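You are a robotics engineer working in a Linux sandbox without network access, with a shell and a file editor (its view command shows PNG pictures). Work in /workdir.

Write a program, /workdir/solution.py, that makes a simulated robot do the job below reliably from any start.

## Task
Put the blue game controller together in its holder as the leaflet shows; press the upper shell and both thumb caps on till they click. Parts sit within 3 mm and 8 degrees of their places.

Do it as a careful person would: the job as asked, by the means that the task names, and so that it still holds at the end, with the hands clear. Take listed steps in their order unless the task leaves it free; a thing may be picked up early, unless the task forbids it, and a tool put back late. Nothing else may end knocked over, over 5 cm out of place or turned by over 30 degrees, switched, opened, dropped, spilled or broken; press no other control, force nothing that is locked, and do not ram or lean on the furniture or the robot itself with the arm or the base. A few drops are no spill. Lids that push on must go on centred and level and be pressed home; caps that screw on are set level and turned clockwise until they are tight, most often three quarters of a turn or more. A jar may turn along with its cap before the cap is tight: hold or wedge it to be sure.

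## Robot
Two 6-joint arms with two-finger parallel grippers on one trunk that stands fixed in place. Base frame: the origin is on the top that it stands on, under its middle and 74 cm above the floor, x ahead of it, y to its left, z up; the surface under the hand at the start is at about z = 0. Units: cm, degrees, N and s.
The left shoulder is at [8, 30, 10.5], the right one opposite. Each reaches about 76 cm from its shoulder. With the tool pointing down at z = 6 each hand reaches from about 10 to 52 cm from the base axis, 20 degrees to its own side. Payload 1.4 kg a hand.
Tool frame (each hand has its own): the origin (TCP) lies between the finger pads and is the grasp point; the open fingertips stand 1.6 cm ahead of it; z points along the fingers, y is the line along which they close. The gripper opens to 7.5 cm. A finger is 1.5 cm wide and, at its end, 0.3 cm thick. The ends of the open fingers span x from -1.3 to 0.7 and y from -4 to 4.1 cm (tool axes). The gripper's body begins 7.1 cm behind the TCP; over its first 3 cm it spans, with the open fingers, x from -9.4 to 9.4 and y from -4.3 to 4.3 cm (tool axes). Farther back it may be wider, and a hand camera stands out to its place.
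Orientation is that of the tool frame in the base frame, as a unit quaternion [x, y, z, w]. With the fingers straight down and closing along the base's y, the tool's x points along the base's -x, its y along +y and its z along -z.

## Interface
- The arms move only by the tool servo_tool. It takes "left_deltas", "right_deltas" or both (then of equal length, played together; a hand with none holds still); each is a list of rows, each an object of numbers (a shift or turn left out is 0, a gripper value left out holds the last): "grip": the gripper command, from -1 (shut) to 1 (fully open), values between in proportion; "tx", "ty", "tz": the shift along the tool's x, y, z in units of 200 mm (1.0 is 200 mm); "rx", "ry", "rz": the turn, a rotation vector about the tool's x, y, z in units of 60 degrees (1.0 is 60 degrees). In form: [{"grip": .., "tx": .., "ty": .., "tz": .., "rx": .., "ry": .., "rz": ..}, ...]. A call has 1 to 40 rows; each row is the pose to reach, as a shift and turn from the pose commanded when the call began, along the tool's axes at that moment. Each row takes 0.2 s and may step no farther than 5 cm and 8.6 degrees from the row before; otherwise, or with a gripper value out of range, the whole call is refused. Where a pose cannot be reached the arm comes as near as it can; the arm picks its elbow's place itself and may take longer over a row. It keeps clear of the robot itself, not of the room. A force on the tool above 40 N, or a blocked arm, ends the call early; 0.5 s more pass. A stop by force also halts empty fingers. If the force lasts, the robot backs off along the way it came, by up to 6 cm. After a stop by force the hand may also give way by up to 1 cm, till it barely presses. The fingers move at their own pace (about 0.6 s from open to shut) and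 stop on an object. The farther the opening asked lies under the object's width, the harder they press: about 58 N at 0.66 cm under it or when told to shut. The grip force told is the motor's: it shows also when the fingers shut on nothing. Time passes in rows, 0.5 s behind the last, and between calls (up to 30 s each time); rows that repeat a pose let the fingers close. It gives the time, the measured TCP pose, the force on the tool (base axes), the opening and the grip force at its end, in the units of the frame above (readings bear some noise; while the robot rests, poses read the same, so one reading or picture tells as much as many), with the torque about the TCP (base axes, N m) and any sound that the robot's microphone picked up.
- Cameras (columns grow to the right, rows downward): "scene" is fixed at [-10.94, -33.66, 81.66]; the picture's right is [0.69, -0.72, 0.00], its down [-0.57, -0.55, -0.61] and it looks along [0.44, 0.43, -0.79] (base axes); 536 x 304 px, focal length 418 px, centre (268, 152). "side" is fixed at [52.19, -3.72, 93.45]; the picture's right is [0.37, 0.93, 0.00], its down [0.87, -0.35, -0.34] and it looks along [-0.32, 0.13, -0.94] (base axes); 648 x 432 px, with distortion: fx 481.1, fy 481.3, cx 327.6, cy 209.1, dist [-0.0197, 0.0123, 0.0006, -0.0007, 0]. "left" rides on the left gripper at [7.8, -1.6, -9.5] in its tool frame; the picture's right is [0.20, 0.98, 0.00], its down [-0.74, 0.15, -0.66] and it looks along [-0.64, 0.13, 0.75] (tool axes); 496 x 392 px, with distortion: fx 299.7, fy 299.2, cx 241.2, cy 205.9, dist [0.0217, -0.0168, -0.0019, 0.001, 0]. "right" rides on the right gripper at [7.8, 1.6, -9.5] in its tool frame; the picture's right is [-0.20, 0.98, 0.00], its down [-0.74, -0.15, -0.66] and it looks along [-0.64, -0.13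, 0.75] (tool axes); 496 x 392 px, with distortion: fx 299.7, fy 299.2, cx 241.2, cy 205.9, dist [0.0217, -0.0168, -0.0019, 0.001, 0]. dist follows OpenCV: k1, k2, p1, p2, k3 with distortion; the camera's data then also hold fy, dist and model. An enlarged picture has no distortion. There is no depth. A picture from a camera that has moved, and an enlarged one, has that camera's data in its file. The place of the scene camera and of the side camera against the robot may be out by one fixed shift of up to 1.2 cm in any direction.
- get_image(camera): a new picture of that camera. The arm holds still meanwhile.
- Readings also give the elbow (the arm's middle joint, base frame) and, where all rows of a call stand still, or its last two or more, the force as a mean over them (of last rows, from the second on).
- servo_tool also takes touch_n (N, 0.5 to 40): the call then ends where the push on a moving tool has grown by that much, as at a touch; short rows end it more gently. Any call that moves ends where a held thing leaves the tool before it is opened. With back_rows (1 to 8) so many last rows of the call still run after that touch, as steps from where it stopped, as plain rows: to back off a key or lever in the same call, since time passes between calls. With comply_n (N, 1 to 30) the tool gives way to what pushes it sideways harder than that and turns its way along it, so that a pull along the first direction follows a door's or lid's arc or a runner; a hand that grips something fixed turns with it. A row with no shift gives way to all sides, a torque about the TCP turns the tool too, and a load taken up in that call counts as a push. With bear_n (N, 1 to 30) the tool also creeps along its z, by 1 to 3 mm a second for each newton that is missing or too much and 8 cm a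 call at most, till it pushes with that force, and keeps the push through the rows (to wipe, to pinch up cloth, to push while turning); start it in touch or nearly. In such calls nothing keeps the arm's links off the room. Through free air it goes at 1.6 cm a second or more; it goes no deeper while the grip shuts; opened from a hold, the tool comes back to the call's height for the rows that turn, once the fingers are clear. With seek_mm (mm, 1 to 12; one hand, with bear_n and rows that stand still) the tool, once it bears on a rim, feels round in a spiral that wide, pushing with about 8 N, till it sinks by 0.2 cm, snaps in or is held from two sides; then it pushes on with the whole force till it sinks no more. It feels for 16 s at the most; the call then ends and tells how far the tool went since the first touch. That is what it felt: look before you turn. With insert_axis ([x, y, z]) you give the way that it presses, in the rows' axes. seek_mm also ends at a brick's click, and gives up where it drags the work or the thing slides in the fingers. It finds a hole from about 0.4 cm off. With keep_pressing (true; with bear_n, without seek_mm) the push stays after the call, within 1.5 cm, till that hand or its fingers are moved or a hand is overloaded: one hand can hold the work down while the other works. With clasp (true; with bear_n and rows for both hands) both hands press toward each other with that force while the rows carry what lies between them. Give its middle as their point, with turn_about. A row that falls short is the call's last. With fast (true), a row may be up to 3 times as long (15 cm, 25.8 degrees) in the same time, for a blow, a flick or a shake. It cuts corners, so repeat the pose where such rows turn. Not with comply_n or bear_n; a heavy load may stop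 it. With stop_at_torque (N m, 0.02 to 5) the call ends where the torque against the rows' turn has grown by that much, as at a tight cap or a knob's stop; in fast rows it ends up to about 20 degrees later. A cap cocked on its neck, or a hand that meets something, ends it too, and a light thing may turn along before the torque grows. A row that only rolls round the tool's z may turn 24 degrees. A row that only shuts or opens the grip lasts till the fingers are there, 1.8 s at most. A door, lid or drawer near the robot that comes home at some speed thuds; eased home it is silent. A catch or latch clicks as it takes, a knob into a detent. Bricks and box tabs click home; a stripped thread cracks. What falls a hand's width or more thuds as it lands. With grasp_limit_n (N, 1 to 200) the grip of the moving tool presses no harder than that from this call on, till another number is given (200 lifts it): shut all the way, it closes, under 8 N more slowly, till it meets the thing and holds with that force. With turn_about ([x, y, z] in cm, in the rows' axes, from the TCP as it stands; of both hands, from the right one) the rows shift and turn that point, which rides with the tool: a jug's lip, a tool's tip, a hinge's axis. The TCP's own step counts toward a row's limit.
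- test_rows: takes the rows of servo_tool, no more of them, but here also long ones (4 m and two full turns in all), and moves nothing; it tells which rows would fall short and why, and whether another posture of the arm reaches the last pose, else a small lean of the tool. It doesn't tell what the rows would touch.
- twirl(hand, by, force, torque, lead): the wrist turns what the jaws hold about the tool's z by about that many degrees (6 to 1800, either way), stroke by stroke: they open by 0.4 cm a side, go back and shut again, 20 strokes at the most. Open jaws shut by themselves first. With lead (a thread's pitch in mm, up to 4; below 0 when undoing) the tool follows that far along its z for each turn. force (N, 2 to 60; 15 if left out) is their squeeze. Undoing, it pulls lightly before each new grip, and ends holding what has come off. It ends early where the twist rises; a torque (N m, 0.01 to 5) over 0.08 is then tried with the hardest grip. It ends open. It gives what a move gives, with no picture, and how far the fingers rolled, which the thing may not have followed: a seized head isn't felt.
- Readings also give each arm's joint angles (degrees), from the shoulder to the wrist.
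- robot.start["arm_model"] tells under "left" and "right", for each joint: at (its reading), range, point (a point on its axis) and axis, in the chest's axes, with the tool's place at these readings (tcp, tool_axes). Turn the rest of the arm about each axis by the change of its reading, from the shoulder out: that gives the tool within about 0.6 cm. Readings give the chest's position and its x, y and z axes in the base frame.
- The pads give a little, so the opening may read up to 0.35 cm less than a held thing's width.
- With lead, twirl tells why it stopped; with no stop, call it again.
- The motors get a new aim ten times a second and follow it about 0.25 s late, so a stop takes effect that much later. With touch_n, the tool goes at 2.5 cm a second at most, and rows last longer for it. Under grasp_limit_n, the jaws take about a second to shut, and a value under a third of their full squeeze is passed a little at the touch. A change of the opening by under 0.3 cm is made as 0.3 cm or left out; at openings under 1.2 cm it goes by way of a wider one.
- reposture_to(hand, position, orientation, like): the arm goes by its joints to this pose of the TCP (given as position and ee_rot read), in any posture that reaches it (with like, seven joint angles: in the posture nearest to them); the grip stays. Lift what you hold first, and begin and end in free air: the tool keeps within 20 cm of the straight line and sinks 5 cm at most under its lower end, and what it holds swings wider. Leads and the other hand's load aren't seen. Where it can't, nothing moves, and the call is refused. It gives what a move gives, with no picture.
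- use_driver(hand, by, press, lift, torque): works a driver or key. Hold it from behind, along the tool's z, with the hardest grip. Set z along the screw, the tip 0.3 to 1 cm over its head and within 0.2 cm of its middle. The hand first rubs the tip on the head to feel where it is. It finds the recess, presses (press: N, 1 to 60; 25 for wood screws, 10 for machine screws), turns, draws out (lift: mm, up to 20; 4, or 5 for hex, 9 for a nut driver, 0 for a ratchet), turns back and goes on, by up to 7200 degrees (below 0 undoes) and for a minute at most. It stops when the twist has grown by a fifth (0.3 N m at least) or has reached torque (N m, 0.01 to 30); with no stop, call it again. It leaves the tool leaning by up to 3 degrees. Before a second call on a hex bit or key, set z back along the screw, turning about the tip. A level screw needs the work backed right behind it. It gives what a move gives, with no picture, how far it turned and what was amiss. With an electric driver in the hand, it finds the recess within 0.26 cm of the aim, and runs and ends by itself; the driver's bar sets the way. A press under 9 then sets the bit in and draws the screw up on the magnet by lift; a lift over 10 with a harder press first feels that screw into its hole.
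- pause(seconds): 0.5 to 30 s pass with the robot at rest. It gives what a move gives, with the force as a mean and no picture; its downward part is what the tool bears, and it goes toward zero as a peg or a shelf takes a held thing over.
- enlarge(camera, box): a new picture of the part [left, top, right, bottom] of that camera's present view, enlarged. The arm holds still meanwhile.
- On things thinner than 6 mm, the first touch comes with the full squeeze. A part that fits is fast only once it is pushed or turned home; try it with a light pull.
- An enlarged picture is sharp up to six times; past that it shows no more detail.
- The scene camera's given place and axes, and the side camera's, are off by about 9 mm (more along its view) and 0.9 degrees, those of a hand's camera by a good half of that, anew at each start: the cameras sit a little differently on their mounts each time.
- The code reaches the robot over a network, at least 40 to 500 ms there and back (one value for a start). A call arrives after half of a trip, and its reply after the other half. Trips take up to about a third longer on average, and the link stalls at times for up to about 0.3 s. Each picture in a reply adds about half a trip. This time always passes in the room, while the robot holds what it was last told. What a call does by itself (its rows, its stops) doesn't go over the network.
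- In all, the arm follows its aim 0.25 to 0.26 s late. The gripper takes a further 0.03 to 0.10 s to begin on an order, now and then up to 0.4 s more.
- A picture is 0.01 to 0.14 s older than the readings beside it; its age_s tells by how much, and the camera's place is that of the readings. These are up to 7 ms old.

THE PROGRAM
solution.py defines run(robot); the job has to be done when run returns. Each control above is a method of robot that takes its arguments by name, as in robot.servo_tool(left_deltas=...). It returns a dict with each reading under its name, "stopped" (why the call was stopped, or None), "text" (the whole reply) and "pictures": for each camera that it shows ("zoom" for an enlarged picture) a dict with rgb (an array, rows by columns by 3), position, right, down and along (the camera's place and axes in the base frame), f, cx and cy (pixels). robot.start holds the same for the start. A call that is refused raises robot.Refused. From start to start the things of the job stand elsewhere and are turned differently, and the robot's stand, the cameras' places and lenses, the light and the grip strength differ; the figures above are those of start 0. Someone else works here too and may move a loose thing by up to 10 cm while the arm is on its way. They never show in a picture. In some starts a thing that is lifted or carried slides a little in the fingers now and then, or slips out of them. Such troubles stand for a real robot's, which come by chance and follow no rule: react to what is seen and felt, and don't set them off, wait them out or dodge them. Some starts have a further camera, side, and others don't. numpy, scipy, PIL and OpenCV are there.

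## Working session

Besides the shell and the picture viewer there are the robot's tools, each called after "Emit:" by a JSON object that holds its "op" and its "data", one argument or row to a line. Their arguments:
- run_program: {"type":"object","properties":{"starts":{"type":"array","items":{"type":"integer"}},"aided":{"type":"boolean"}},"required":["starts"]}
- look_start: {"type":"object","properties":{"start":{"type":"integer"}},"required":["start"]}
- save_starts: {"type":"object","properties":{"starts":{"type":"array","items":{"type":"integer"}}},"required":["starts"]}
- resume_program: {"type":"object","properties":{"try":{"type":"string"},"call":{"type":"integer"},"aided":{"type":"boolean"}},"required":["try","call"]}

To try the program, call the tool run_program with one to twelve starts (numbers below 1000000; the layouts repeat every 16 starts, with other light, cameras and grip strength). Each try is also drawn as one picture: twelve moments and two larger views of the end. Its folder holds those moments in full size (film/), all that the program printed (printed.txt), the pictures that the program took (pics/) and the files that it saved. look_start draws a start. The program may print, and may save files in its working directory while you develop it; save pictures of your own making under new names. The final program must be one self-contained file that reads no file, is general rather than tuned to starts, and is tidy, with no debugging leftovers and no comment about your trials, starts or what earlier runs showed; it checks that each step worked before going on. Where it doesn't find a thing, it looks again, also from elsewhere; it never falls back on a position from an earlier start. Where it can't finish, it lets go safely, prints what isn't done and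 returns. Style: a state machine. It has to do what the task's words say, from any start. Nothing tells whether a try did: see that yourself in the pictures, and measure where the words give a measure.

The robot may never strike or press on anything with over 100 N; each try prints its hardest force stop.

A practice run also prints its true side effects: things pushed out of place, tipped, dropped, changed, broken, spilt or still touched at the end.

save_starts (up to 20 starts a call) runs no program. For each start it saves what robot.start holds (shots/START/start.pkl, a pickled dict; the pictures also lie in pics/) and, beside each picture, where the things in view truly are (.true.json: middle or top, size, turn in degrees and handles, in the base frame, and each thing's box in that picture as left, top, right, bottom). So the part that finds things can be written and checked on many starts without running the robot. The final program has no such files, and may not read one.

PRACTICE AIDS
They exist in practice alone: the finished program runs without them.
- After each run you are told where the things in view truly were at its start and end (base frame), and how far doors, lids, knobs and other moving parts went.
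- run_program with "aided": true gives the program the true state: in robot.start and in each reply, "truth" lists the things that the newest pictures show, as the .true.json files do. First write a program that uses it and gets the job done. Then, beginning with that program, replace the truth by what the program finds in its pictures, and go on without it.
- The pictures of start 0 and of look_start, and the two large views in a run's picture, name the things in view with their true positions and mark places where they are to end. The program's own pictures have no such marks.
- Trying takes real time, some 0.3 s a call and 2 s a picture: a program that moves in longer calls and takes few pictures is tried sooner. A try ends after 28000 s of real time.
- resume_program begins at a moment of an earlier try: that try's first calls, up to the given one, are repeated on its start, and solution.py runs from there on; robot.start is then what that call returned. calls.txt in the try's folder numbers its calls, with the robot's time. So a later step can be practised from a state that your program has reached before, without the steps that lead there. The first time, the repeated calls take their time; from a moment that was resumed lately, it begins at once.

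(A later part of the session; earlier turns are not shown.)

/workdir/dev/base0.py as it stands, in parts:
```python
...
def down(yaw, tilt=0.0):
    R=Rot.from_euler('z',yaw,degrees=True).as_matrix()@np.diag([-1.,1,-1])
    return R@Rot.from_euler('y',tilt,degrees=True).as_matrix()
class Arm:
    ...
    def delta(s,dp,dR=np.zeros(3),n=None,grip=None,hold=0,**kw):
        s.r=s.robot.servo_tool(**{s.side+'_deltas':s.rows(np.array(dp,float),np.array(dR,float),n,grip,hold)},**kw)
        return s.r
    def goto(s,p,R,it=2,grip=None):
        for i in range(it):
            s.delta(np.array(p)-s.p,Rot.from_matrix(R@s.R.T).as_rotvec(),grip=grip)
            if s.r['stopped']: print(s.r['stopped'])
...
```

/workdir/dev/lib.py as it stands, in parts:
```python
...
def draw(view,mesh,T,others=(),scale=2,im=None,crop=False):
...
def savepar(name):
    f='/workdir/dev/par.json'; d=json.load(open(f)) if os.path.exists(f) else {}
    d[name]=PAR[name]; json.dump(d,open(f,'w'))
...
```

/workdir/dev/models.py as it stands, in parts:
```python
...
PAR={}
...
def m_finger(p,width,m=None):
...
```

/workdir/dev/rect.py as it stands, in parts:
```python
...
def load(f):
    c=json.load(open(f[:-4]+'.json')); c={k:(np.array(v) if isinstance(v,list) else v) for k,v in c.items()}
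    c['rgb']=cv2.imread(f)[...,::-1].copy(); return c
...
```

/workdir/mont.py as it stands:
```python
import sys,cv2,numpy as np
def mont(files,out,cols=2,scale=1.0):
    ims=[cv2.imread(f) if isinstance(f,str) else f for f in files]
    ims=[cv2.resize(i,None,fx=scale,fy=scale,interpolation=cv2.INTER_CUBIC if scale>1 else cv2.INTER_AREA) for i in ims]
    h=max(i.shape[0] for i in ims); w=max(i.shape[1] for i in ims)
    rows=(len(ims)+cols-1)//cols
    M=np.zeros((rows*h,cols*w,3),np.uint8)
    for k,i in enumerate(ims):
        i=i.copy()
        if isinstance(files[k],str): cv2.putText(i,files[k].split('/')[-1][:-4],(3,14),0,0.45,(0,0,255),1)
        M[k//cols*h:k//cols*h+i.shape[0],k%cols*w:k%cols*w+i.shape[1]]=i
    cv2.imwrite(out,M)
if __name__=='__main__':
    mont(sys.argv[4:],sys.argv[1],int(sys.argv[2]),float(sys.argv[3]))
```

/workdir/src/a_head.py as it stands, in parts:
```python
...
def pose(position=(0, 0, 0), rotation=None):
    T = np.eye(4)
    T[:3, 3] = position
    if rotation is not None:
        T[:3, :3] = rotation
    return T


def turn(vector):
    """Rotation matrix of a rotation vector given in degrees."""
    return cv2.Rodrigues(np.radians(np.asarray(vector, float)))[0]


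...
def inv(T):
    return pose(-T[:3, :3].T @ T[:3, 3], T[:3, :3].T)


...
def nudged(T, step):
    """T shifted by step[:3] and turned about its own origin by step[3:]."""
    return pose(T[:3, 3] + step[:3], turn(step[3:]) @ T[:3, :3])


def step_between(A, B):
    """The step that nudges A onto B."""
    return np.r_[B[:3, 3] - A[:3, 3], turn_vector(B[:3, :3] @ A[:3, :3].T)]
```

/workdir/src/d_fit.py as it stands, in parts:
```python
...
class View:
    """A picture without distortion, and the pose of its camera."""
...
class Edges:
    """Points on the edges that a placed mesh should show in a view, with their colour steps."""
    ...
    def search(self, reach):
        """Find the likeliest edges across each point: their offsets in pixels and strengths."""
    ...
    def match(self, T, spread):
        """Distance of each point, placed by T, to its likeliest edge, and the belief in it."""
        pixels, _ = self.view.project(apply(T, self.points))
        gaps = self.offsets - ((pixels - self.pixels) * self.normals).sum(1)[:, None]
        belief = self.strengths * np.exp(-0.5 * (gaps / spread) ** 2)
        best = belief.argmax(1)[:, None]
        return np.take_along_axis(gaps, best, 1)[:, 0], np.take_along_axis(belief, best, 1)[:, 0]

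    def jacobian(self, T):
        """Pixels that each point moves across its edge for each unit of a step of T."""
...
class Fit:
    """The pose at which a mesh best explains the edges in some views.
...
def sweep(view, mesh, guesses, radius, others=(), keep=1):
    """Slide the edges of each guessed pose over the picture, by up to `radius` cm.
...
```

View /tmp/m.png

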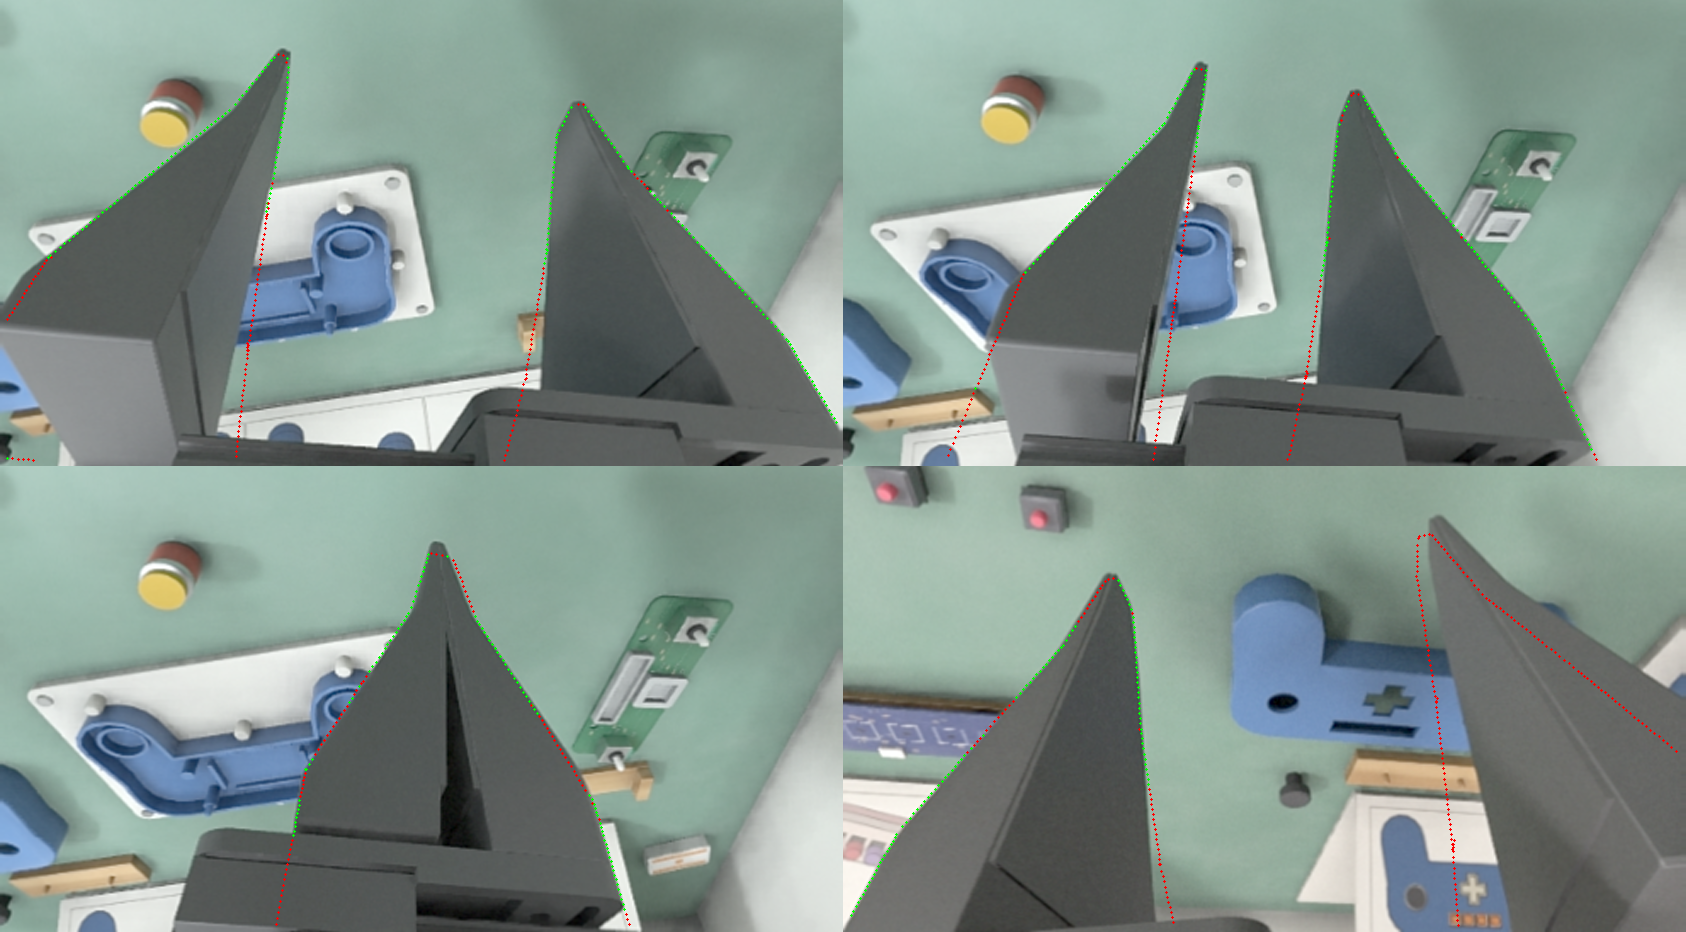

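```bash
cd /workdir; cat > dev/t4.py <<'E'
exec(open('/workdir/dev/lib.py').read())
P=PAR['finger']; P.update(i3=0.25)
def toolof(r,s): return pose(r[s+'_position'],Rotation.from_quat(r[s+'_ee_rot']).as_matrix())
def tv(pic,tool):
    v=View(pic); v.pose=inv(tool)@v.pose; return v
def init(v,w):
    m=m_finger(P,w); best=None
    W=pose((0,0,20),turn((180,0,0))); v.pose=W@v.pose
    c=sweep(v,m,[pose(v.pose[:3,2]*d)@W for d in np.arange(-1.2,1.3,0.3)],1.2,keep=3)
    F=max((Fit([v],m,T,[.5,.5,.5,.4,.4,.4],reach=6) for s,T in c),key=lambda f:f.score)
    return F,W
obs=[]
log=pickle.load(open('runs/005_start15/log.pkl','rb'))
for idx in ((3,4,5,6,7),(23,24)):
    vs=[]
    for i in idx:
        l=log[i]; s=l['side']; r=l['read']
        vs+=[(tv(l[k],toolof(r,s)),r[s+'_width']) for k in ('pic','zoom')]
    F,W=init(*vs[0])
    for v,w in vs[1:]: v.pose=W@v.pose
    obs.append(dict(vs=vs,pose=F.pose))
for st in range(16):
    d=pickle.load(open(f'shots/{st}/start.pkl','rb'))
    for s in('left','right'):
        v=tv(d['pictures'][s],toolof(d,s)); F,W=init(v,7.5)
        if F.score>0.3: obs.append(dict(vs=[(v,7.5)],pose=F.pose))
print(len(obs))
free=[k for k in P if k not in('x1','x2','ztip','x0')]; p0=dict(P); n=len(free)
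for spread in (5,5,4,4,3,3,2,2,1.5,1.2,1,1):
    N=n+6*len(obs); H=np.zeros((N,N)); g=np.zeros(N); sc=[]
    m=m_finger(P,7.5); D=[]
    for k in free:
        q=dict(P); q[k]+=1e-3; D.append((m_finger(q,7.5).points-m.points)/1e-3)
    D=np.array(D)
    for j,o in enumerate(obs):
        T=o['pose']; sl=np.r_[0:n,n+6*j:n+6*j+6]
        for v,w in o['vs']:
            m=m_finger(P,w); e=Edges(v,m,T,spacing=3); e.search(spread*1.5+1); gap,b=e.match(T,spread); J=e.jacobian(T)
            b=b*(e.points[:,2]>-5)
            a,c=m.lines[e.line].T
            dP=D[:,a]*(1-e.share)[None,:,None]+D[:,c]*e.share[None,:,None]
            JJ=np.c_[np.einsum('kni,ni->nk',dP@T[:3,:3].T,J[:,:3]),J]; Wt=JJ.T*b*0.2
            H[np.ix_(sl,sl)]+=Wt@JJ; g[sl]+=Wt@gap; sc.append(e.match(T,1.2)[1].mean())
        Pm=np.diag(1/np.array([.3,.3,.3,.3,.3,.3])**2); s6=sl[n:]
        H[np.ix_(s6,s6)]+=Pm; g[s6]+=Pm@step_between(T,W)
    for i,k in enumerate(free): H[i,i]+=1/0.2**2; g[i]+=(p0[k]-P[k])/0.2**2
    d=np.linalg.solve(H,g)
    for i,k in enumerate(free): P[k]+=d[i]
    for j,o in enumerate(obs): o['pose']=nudged(o['pose'],d[n+6*j:n+6*j+6])
print(np.mean(sc),{k:round(v,3) for k,v in P.items()})
d=np.array([step_between(np.eye(4),inv(W)@o['pose']) for o in obs]); print(d[:2],d.mean(0),d.std(0))
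savepar('finger')
ims=[]
for v,w in (obs[0]['vs'][1],obs[0]['vs'][7],obs[1]['vs'][1]):
    v.rgb=255*(v.rgb/255)**0.6; ims.append(draw(v,m_finger(P,w),obs[len(ims)//2]['pose'],scale=1.15)[:380])
mont(ims,'/tmp/m.png',3,1)
E
python3 dev/t4.py
```

```text
34
0.6707313136469405 {'x0': 0.7, 'x1': 0.7, 'x2': 0.7, 'x3': np.float64(0.609), 'b0': np.float64(-0.436), 'b1': np.float64(-2.865), 'b2': np.float64(-4.356), 'b3': np.float64(-6.402), 't0': np.float64(0.261), 't1': np.float64(0.707), 't2': np.float64(1.472), 't3': np.float64(2.384), 'ztip': 1.6, 'z1': np.float64(-0.859), 'z2': np.float64(-2.667), 'z3': np.float64(-4.776), 'i0': np.float64(-0.051), 'i3': np.float64(0.302)}
[[ 0.24  0.57 -0.12  0.4   0.46 -0.06]
 [ 0.63  0.6  -1.16 -0.08 -0.04 -0.07]] [-0.02  0.09 -0.36  0.08 -0.02  0.01] [0.5  0.42 0.46 0.27 0.14 0.13]
```

View /tmp/m.png

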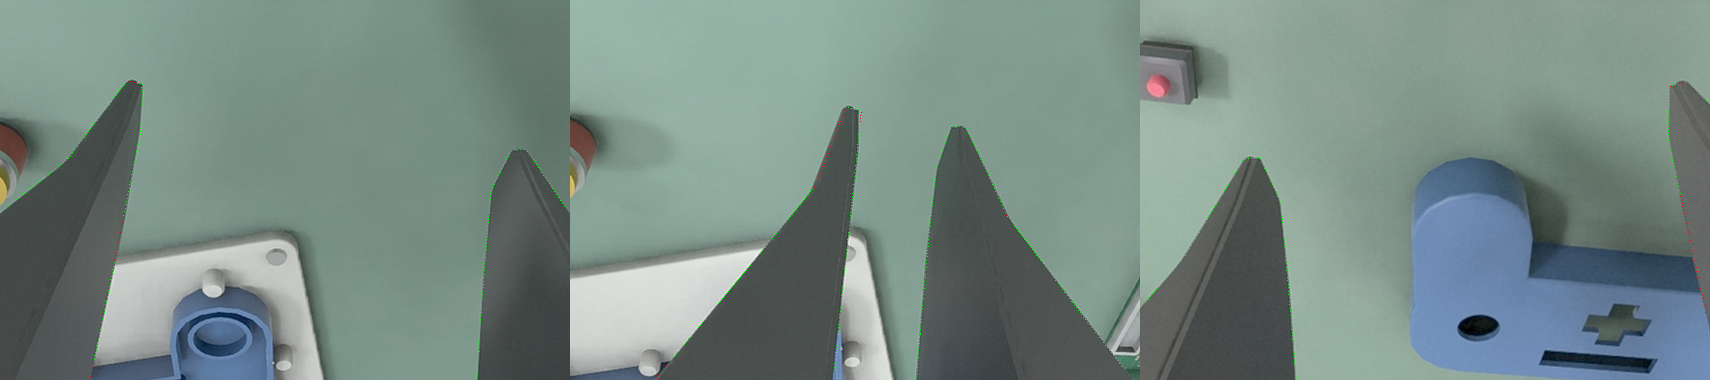

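```bash
cd /workdir
cat dev/base0.py > solution.py; cat >> solution.py <<'E'
def run(robot):
    log=[]; rng=np.random.default_rng(0)
    L=Arm(robot,'left')
    X=[t for t in robot.start['truth'] if t['name']=='small board rest'][0]['centre']
    H=np.array([X[0]-9.7,X[1]-19,0])
    def rec(name,d=None):
        log.append(dict(name=name,d=d,H=H,side='left',read={k:v for k,v in L.r.items() if k not in('pictures','text','truth')},pic=robot.get_image(camera='left')['pictures']['left']))
    L.goto([24,20,9],down(-20),2); rec('fing')
    for yaw in (0,-90):
        L.goto(H+[0,0,9],down(yaw),1)
        L.goto(H+[0,0,6],down(yaw),2); rec('start')
        for d in [(0,0,-.3)]*3+[(0.1,0,0)]*4+[(-0.1,0,0)]*4+[(0,0.15,0)]*4+[(0,-0.15,0)]*6+[(0,1,0),(0,-1,0),(1,0,0),(-1,0,0),(0,0,1),(0,0,-1),(0,0,-.3)]:
            L.delta(d); rec('move',d)
    pickle.dump(log,open('log.pkl','wb'))
E
```

```text
(no output)
```

Emit:
{"op": "run_program", "data": {
  "starts": [15,6],
  "aided": true
}}

```text
start 15: the program ran to its end; ended at 90 s after 123 calls; force stops 0; side effects: none; picture: runs/007_start15/film.png
truly, at the start (base frame, cm): red rumble motor middle [25.1, 12.7, 1.2], turned 132.0 degrees; yellow rumble motor middle [25.4, 1.3, 1.2], turned -96.0 degrees; battery pack middle [58.7, 39.5, 0.6], turned 100.0 degrees; controller board middle [37.7, 33.9, 1.1], turned 164.0 degrees; cross key middle [18.6, -11.1, 0.9], turned -39.0 degrees; orange key row middle [15.0, 2.5, 0.9], turned -106.0 degrees; upper controller shell middle [40.0, -10.1, 1.0], turned -90.0 degrees; thumb cap middle [20.3, 5.7, 0.9], turned -108.0 degrees; thumb cap middle [51.2, -12.6, 0.9], turned 27.0 degrees; small board rest middle [46.5, 31.0, 0.7], turned -90.0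 degrees; key switch middle [32.8, -30.5, 0.8], turned -90.0 degrees; key switch middle [33.2, -25.5, 0.8], turned -90.0 degrees; keypad board middle [47.0, -35.0, 2.4], turned -90.0 degrees; key switch middle [33.2, -35.5, 0.8], turned -90.0 degrees; long board rest middle [47.0, -35.0, 0.7], turned -90.0 degrees; key switch middle [27.4, -30.5, 0.8], turned -90.0 degrees
truly, at the end (base frame, cm): red rumble motor middle [25.1, 12.7, 1.2], turned 132.0 degrees; yellow rumble motor middle [25.4, 1.3, 1.2], turned -96.0 degrees; battery pack middle [58.7, 39.5, 0.6], turned 100.0 degrees; controller board middle [37.7, 33.9, 1.1], turned 164.0 degrees; cross key middle [18.6, -11.1, 0.9], turned -39.0 degrees; orange key row middle [15.0, 2.5, 0.9], turned -106.0 degrees; upper controller shell middle [40.0, -10.1, 1.0], turned -90.0 degrees; thumb cap middle [20.3, 5.7, 0.9], turned -108.0 degrees; thumb cap middle [51.2, -12.6, 0.9], turned 27.0 degrees; lower controller shell middle [36.8, 12.0, 1.7], turned -90.0 degrees; key switch middle [32.8, -30.5, 0.8], turned -90.0 degrees; key switch middle [33.2, -25.5, 0.8], turned -90.0 degrees; keypad board middle [47.0, -35.0, 2.4], turned -90.0 degrees; key switch middle [33.2, -35.5, 0.8], turned -90.0 degrees; long board rest middle [47.0, -35.0, 0.7], turned -90.0 degrees; key switch middle [27.4, -30.5, 0.8], turned -90.0 degrees

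start 6: the program ran to its end; ended at 87 s after 123 calls; force stops 0; side effects: none; picture: runs/007_start6/film.png
truly, at the start (base frame, cm): red rumble motor middle [42.4, -2.8, 1.2], turned 23.0 degrees; yellow rumble motor middle [18.1, 19.4, 1.2], turned 71.0 degrees; battery pack middle [36.7, 25.6, 0.6], turned 65.0 degrees; controller board middle [21.2, 9.1, 1.1], turned 73.0 degrees; cross key middle [13.9, 7.4, 0.9], turned 14.0 degrees; orange key row middle [29.2, -12.9, 0.9], turned 34.0 degrees; upper controller shell middle [40.5, -13.9, 1.0], turned -94.0 degrees; thumb cap middle [27.0, -2.1, 0.9], turned 95.0 degrees; thumb cap middle [49.0, 16.3, 0.9], turned -34.0 degrees; small board rest middle [46.5, 31.0, 0.7], turned -90.0 degrees; key switch middle [32.8, -30.5, 0.8], turned -90.0 degrees; key switch middle [33.2, -25.5, 0.8], turned -90.0 degrees; keypad board middle [47.0, -35.0, 2.4], turned -90.0 degrees; key switch middle [33.2, -35.5, 0.8], turned -90.0 degrees; long board rest middle [47.0, -35.0, 0.7], turned -90.0 degrees; key switch middle [27.4, -30.5, 0.8], turned -90.0 degrees
truly, at the end (base frame, cm): red rumble motor middle [42.4, -2.8, 1.2], turned 23.0 degrees; yellow rumble motor middle [18.1, 19.4, 1.2], turned 71.0 degrees; battery pack middle [36.7, 25.6, 0.6], turned 65.0 degrees; controller board middle [21.2, 9.1, 1.1], turned 73.0 degrees; cross key middle [13.9, 7.4, 0.9], turned 14.0 degrees; orange key row middle [29.2, -12.9, 0.9], turned 34.0 degrees; upper controller shell middle [40.5, -13.9, 1.0], turned -94.0 degrees; thumb cap middle [27.0, -2.1, 0.9], turned 95.0 degrees; thumb cap middle [49.0, 16.3, 0.9], turned -34.0 degrees; lower controller shell middle [36.8, 12.0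, 1.7], turned -90.0 degrees; key switch middle [32.8, -30.5, 0.8], turned -90.0 degrees; key switch middle [33.2, -25.5, 0.8], turned -90.0 degrees; keypad board middle [47.0, -35.0, 2.4], turned -90.0 degrees; key switch middle [33.2, -35.5, 0.8], turned -90.0 degrees; long board rest middle [47.0, -35.0, 0.7], turned -90.0 degrees; key switch middle [27.4, -30.5, 0.8], turned -90.0 degrees
```

```bash
cd /workdir; ls; ls src dev runs
```

```text
dev
mont.py
pics
runs
shots
solution.py
src
start0
tools_montage.py
tools_truth.py
dev:
base0.py
holder_poses.pkl
lib.py
models.py
obs.pkl
obs_battery.pkl
obs_board.pkl
obs_cap.pkl
obs_cross.pkl
obs_keys.pkl
obs_red.pkl
obs_upper.pkl
obs_yellow.pkl
ov.py
par.json
rect.py
rect2.py
t1.py
t2.py
t3.py
t4.py
view.py

runs:
002_start0
003_start0
004_start0
005_start15
006_start13
006_start14
006_start6
007_start15
007_start6

src:
a_head.py
b_mesh.py
d_fit.py
```

```bash
cd /workdir; cat src/a_head.py src/b_mesh.py src/d_fit.py
```

```text
"""Assemble the blue game controller in its holder.

Every part is known as a small coloured mesh.  The hand cameras fit these meshes to the
edges in their pictures, which tells where a part lies, how it sits in the fingers and
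where its seat is.  A state machine fetches, seats and checks one part after the other.
Units: cm, degrees, N.  Poses are 4x4 matrices.
"""
import itertools

import cv2
import numpy as np
from scipy import ndimage
from scipy.spatial.transform import Rotation


# ---------------------------------------------------------------- poses

def pose(position=(0, 0, 0), rotation=None):
    T = np.eye(4)
    T[:3, 3] = position
    if rotation is not None:
        T[:3, :3] = rotation
    return T


def turn(vector):
    """Rotation matrix of a rotation vector given in degrees."""
    return cv2.Rodrigues(np.radians(np.asarray(vector, float)))[0]


def turn_vector(rotation):
    return Rotation.from_matrix(rotation[:3, :3]).as_rotvec(degrees=True)


def flat(x=0.0, y=0.0, z=0.0, yaw=0.0):
    return pose((x, y, z), turn((0, 0, yaw)))


def inv(T):
    return pose(-T[:3, :3].T @ T[:3, 3], T[:3, :3].T)


def apply(T, points):
    return np.asarray(points, float) @ T[:3, :3].T + T[:3, 3]


def yaw_of(T):
    return np.degrees(np.arctan2(T[1, 0] - T[0, 1], T[0, 0] + T[1, 1]))


def tilt_of(T):
    return np.degrees(np.arccos(np.clip(T[2, 2], -1, 1)))


def wrap(angle, period=360.0):
    return (angle + period / 2) % period - period / 2


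def norm(vector):
    return float(np.linalg.norm(vector))


def nudged(T, step):
    """T shifted by step[:3] and turned about its own origin by step[3:]."""
    return pose(T[:3, 3] + step[:3], turn(step[3:]) @ T[:3, :3])


def step_between(A, B):
    """The step that nudges A onto B."""
    return np.r_[B[:3, 3] - A[:3, 3], turn_vector(B[:3, :3] @ A[:3, :3].T)]


# ---------------------------------------------------------------- meshes

def circle(radius, x=0.0, y=0.0, corners=20):
    a = np.arange(corners) * 2 * np.pi / corners
    radius *= 1 + (np.pi / corners) ** 2 / 3
    return np.c_[x + radius * np.cos(a), y + radius * np.sin(a)]


def oblong(length, width, x=0.0, y=0.0, radius=0.0):
    """Counter-clockwise outline of a rectangle, with rounded corners if a radius is given."""
    points = []
    for k, (sx, sy) in enumerate(((1, 1), (-1, 1), (-1, -1), (1, -1))):
        for a in np.radians(90 * k + np.linspace(0, 90, 4 if radius else 1)):
            points.append((x + sx * (length / 2 - radius) + radius * np.cos(a),
                           y + sy * (width / 2 - radius) + radius * np.sin(a)))
    return np.array(points)


def cross(length, width, x=0.0, y=0.0):
    a, b = length / 2, width / 2
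    quarter = np.array([a - 1j * b, a + 1j * b, b + 1j * b])
    points = np.concatenate([quarter * 1j ** k for k in range(4)])
    return np.c_[x + points.real, y + points.imag]


def inset(outline, by):
    side = np.roll(outline, -1, 0) - outline
    ahead = np.c_[-side[:, 1], side[:, 0]] / np.linalg.norm(side, axis=1)[:, None]
    behind = np.roll(ahead, 1, 0)
    return outline + by * (ahead + behind) / (1 + (ahead * behind).sum(1))[:, None]


def triangulate(outline):
    """Ear clipping of a counter-clockwise polygon."""
    def area(a, b, c):
        return (b[0] - a[0]) * (c[..., 1] - a[1]) - (b[1] - a[1]) * (c[..., 0] - a[0])

    left, triangles = list(range(len(outline))), []
    while len(left) > 2:
        for k in range(len(left)):
            ear = [left[k - 2], left[k - 1], left[k]]
            a, b, c = outline[ear]
            rest = outline[[i for i in left if i not in ear]]
            inside = (area(a, b, rest) > 0) & (area(b, c, rest) > 0) & (area(c, a, rest) > 0)
            if area(a, b, c) > 0 and not inside.any():
                break
        triangles.append(ear)
        left.remove(ear[1])
    return triangles


class Mesh:
    """Coloured triangles, and the lines between them that may show as edges."""

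    def __init__(self):
        self.points = np.zeros((0, 3))
        self.faces = np.zeros((0, 3), int)
        self.colours = np.zeros((0, 3))
        self.lines = np.zeros((0, 2), int)

    def loft(self, colour, *rings):
        """Skin rings of (outline, height[, colour from here on]) and close the last one."""
        n = len(rings[0][0])
        here = np.arange(n)
        after = (here + 1) % n
        for k, (outline, height, *paint) in enumerate(rings):
            colour = paint[0] if paint else colour
            first = len(self.points)
            self.points = np.vstack([self.points, np.c_[outline, np.broadcast_to(height, n)]])
            lines = [np.c_[here, after]]
            if k < len(rings) - 1:
                faces = np.vstack([np.c_[here, after, after + n], np.c_[here, after + n, here + n]])
                lines.append(np.c_[here, here + n])
            else:
                faces = np.array(triangulate(outline))
            self.faces = np.vstack([self.faces, faces + first])
            self.lines = np.vstack([self.lines, np.vstack(lines) + first])
            self.colours = np.vstack([self.colours, np.tile(colour, (len(faces), 1))])
        return self

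    def prism(self, colour, outline, foot, top):
        return self.loft(colour, (outline, foot), (outline, top))

    def patch(self, colour, outline, height):
        return self.loft(colour, (outline, height + 0.002))


# ---------------------------------------------------------------- fitting meshes to pictures

# Log colour to (brightness, red-green, yellow-blue); brightness counts less, for shadows.
OPPONENT = np.array([[0.25, 0.25, 0.25], [0.9, -0.9, 0.0], [0.5, 0.5, -1.0]], np.float32)


def opponent(rgb):
    return np.log(np.asarray(rgb, np.float32) + 12) @ OPPONENT.T


class View:
    """A picture without distortion, and the pose of its camera."""

    def __init__(self, picture, camera_pose=None):
        self.rgb = np.asarray(picture["rgb"], np.float32)
        self.height, self.width = self.rgb.shape[:2]
        self.f = float(picture["f"])
        self.centre = np.array([picture["cx"], picture["cy"]], float) - 0.5
        if picture.get("dist") is not None:
            K = np.array([[self.f, 0, self.centre[0]], [0, self.f, self.centre[1]], [0, 0, 1]])
            lens = K.copy()
            lens[1, 1] = picture.get("fy", self.f)
            maps = cv2.initUndistortRectifyMap(lens, np.asarray(picture["dist"], float), None, K,
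                                               (self.width, self.height), cv2.CV_32FC1)
            self.rgb = cv2.remap(self.rgb, *maps, cv2.INTER_LINEAR, borderMode=cv2.BORDER_REPLICATE)
        if camera_pose is None:
            axes = np.c_[picture["right"], picture["down"], picture["along"]]
            camera_pose = pose(picture["position"], Rotation.from_matrix(axes).as_matrix())
        self.pose = camera_pose

    def project(self, points):
        """Pixels and depths of points."""
        local = apply(inv(self.pose), points)
        depth = local[..., 2]
        return self.centre + self.f * local[..., :2] / np.maximum(depth, 0.5)[..., None], depth

    def on_plane(self, pixels, height=0.0):
        rays = np.c_[(np.atleast_2d(pixels) - self.centre) / self.f, np.ones(len(np.atleast_2d(pixels)))]
        rays = rays @ self.pose[:3, :3].T
        reach = (height - self.pose[2, 3]) / np.minimum(rays[:, 2], -1e-3)
        return self.pose[:3, 3] + rays * reach[:, None]

    def holds(self, pixels, margin=0.0):
        return ((pixels > margin) & (pixels < np.array([self.width, self.height]) - 1 - margin)).all(-1)

    def sample(self, pixels):
        pixels = np.asarray(pixels, np.float32)
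        return cv2.remap(self.rgb, pixels[..., 0], pixels[..., 1], cv2.INTER_LINEAR,
                         borderMode=cv2.BORDER_REPLICATE)


class Render:
    """Tells which face of some placed meshes a view shows at a pixel."""

    def __init__(self, view, placed):
        corners = np.vstack([apply(T, mesh.points)[mesh.faces] for mesh, T in placed])
        colours = np.vstack([mesh.colours for mesh, _ in placed])
        owners = np.concatenate([np.full(len(mesh.faces), k) for k, (mesh, _) in enumerate(placed)])
        normals = np.cross(corners[:, 1] - corners[:, 0], corners[:, 2] - corners[:, 0])
        normals /= np.linalg.norm(normals, axis=1)[:, None] + 1e-12
        pixels, depth = view.project(corners)
        corner = np.concatenate([pixels, np.ones(pixels.shape[:2] + (1,))], -1)
        keep = ((depth > 0.5).all(1) & (np.linalg.det(corner) < -0.02) & (pixels.max(1) > 0).all(1)
                & (pixels.min(1) < (view.width, view.height)).all(1))
        self.low, self.high = pixels[keep].min(1), pixels[keep].max(1)
        self.weights = np.linalg.inv(corner[keep])
        self.planes = np.vstack([np.einsum("fij,fj->fi", self.weights, 1 / depth[keep]), np.zeros(3)])
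        shade = 0.62 + 0.38 * np.maximum(normals[keep, 2:], 0)
        self.colours = np.vstack([colours[keep] * shade, TABLE])
        self.owners = np.r_[owners[keep], -1]

    def faces_at(self, pixels):
        """Index of the nearest face at each pixel; -1 is the table."""
        x, y = pixels[:, :1].astype(np.float32), pixels[:, 1:].astype(np.float32)
        point, face = np.nonzero((x >= self.low[:, 0]) & (x <= self.high[:, 0])
                                 & (y >= self.low[:, 1]) & (y <= self.high[:, 1]))
        where = np.c_[pixels[point], np.ones(len(point))]
        inside = (np.einsum("ni,nij->nj", where, self.weights[face]) > -1e-6).all(1)
        order = np.argsort((where[inside] * self.planes[face[inside]]).sum(1))
        found = np.full(len(pixels), -1)
        found[point[inside][order]] = face[inside][order]
        return found

    def nearness(self, faces, pixels):
        return (np.c_[pixels, np.ones(len(pixels))] * self.planes[faces]).sum(1)


class Edges:
    """Points on the edges that a placed mesh should show in a view, with their colour steps."""

    def __init__(self, view, mesh, T, others=(), spacing=4.0):
        self.view = view
        ends, depth = view.project(apply(T, mesh.points)[mesh.lines])
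        along = ends[:, 1] - ends[:, 0]
        length = np.linalg.norm(along, axis=1) * (depth > 0.5).all(1)
        spacing = max(spacing, np.minimum(length, 500).sum() / 5000)
        total = np.cumsum(np.minimum(length, 2000))
        marks = np.arange(spacing / 2, total[-1], spacing)
        line = np.searchsorted(total, marks)
        share = 1 - (total[line] - marks) / np.minimum(length[line], 2000)
        start, end = mesh.points[mesh.lines[line].T]
        points = start + share[:, None] * (end - start)
        pixels, depth = view.project(apply(T, points))
        normals = np.c_[along[line, 1], -along[line, 0]] / length[line, None]

        render = Render(view, [(mesh, T), *others])
        front, back = render.faces_at(pixels + 1.5 * normals), render.faces_at(pixels - 1.5 * normals)
        nearest = np.maximum(render.nearness(front, pixels), render.nearness(back, pixels))
        steps = opponent(render.colours[front]) - opponent(render.colours[back])
        size = np.linalg.norm(steps, axis=1)
        keep = view.holds(pixels, 3) & (np.abs(nearest * depth - 1) * depth < 0.02) & (size > 0.1)
        self.line, self.share = line[keep], share[keep]
        self.points, self.pixels, self.normals = points[keep], pixels[keep], normals[keep]
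        self.size, self.steps = size[keep], steps[keep] / size[keep, None]

    def __len__(self):
        return len(self.points)

    def strength(self, gradient, axes=1):
        """0..1: how well colour gradients, indexed by point first, agree with the steps."""
        extra = (slice(None),) + (None,) * axes
        along = np.maximum((gradient * self.steps[extra]).sum(-1), 0)
        along *= along ** 2 / ((gradient ** 2).sum(-1) + 1e-6)
        return along ** 2 / (along ** 2 + (0.012 + 0.05 * self.size[extra]) ** 2)

    def search(self, reach):
        """Find the likeliest edges across each point: their offsets in pixels and strengths."""
        offsets = np.arange(-int(reach) - 4, int(reach) + 4.5, 0.5)
        across = self.pixels[:, None] + offsets[:, None] * self.normals[:, None]
        tangent = self.normals[:, None, ::-1] * (1, -1)
        colour = sum(self.view.sample(across + k * tangent) for k in (-1.5, 0, 1.5)) / 3
        slope = 2 * ndimage.gaussian_filter1d(colour, 1.6, axis=1, order=1)
        strength = self.strength((slope / (colour + 12)) @ OPPONENT.T)
        steepness = np.linalg.norm(slope, axis=2)
        before, here, after = steepness[:, :-2], steepness[:, 1:-1], steepness[:, 2:]
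        peaks = strength[:, 1:-1] * ((here > before) & (here >= after))
        exact = offsets[1:-1] + 0.25 * (after - before) / np.maximum(2 * here - before - after, 1e-6)
        best = np.argsort(-peaks, axis=1)[:, :4]
        self.offsets = np.take_along_axis(exact, best, 1)
        self.strengths = np.take_along_axis(peaks, best, 1)

    def match(self, T, spread):
        """Distance of each point, placed by T, to its likeliest edge, and the belief in it."""
        pixels, _ = self.view.project(apply(T, self.points))
        gaps = self.offsets - ((pixels - self.pixels) * self.normals).sum(1)[:, None]
        belief = self.strengths * np.exp(-0.5 * (gaps / spread) ** 2)
        best = belief.argmax(1)[:, None]
        return np.take_along_axis(gaps, best, 1)[:, 0], np.take_along_axis(belief, best, 1)[:, 0]

    def jacobian(self, T):
        """Pixels that each point moves across its edge for each unit of a step of T."""
        world = apply(T, self.points)
        pixels, depth = self.view.project(world)
        local = np.c_[self.view.f * self.normals, -((pixels - self.view.centre) * self.normals).sum(1)]
        shift = (local / depth[:, None]) @ self.view.pose[:3, :3].T
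        return np.c_[shift, np.radians(np.cross(world - T[:3, 3], shift))]


class Fit:
    """The pose at which a mesh best explains the edges in some views.

    `slack` holds the standard deviations of the guess (three shifts, three turns).  `score`
    is the share of the expected edges that were found, `doubt` the deviations that remain.
    """

    def __init__(self, views, mesh, guess, slack, others=(), reach=8.0):
        prior = np.diag(1 / np.asarray(slack, float) ** 2)
        self.pose, self.score, self.count, self.doubt = guess, 0.0, 0, np.asarray(slack, float)
        for spreads in ((reach, reach, reach / 1.5, reach / 2), (reach / 2, reach / 3, 2, 1.5), (1.5, 1, 1)):
            edges = [e for e in (Edges(v, mesh, self.pose, others) for v in views) if len(e) > 5]
            if not edges:
                self.score = 0.0
                return
            for e in edges:
                e.search(1.5 * spreads[0])
            for spread in spreads:
                gap, belief = np.hstack([e.match(self.pose, spread) for e in edges])
                J = np.vstack([e.jacobian(self.pose) for e in edges])
                weighted = J.T * belief / max(1.0, spread / 2) ** 2
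                information = weighted @ J + prior
                pull = weighted @ gap + prior @ step_between(self.pose, guess)
                self.pose = nudged(self.pose, np.linalg.solve(information, pull))
        belief = np.concatenate([e.match(self.pose, 1.2)[1] for e in edges])
        self.score, self.count = float(belief.mean()), len(belief)
        self.doubt = np.sqrt(np.diag(np.linalg.inv(information)))


def sweep(view, mesh, guesses, radius, others=(), keep=1):
    """Slide the edges of each guessed pose over the picture, by up to `radius` cm.

    Gives the best (score, pose) pairs; the poses keep their heights.
    """
    depth = view.project(guesses[0][:3, 3])[1]
    cell = max(1.0, view.f / depth * np.ptp(mesh.points[:, :2], axis=0).max() / 70, view.f / depth * radius / 28)
    colours = opponent(cv2.GaussianBlur(view.rgb, (0, 0), 0.7 * cell))
    rows, columns = int(view.height / cell), int(view.width / cell)
    shrink = np.float32([[cell, 0, 0], [0, cell, 0]])
    colours = cv2.warpAffine(colours, shrink, (columns, rows), flags=cv2.INTER_LINEAR | cv2.WARP_INVERSE_MAP)
    span = int(radius * view.f / depth / cell) + 1
    slopes = [np.pad(g, ((span + 1,) * 2, (span + 1,) * 2, (0, 0))) for g in np.gradient(colours, axis=(1, 0))]
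    windows = [np.lib.stride_tricks.sliding_window_view(g, (2 * span + 1,) * 2, (0, 1)) for g in slopes]
    results = []
    for guess in guesses:
        edges = Edges(view, mesh, guess, others, spacing=max(2.5, 2 * cell))
        if len(edges) < 8:
            continue
        x, y = np.round(edges.pixels / cell).astype(int).T + 1
        normals = edges.normals.astype(np.float32)[:, :, None, None, None]
        gradient = np.moveaxis(windows[0][y, x] * normals[:, 0] + windows[1][y, x] * normals[:, 1], 1, -1)
        scores = edges.strength(0.6 * gradient, axes=2).mean(0)
        row, column = np.unravel_index(scores.argmax(), scores.shape)
        middle = apply(guess, edges.points.mean(0))
        shifted = view.project(middle)[0] + cell * np.array([column - span, row - span])
        shift = view.on_plane(shifted, middle[2])[0] - middle
        results.append((float(scores.max()), pose(shift) @ guess))
    return sorted(results, key=lambda r: -r[0])[:keep]
```

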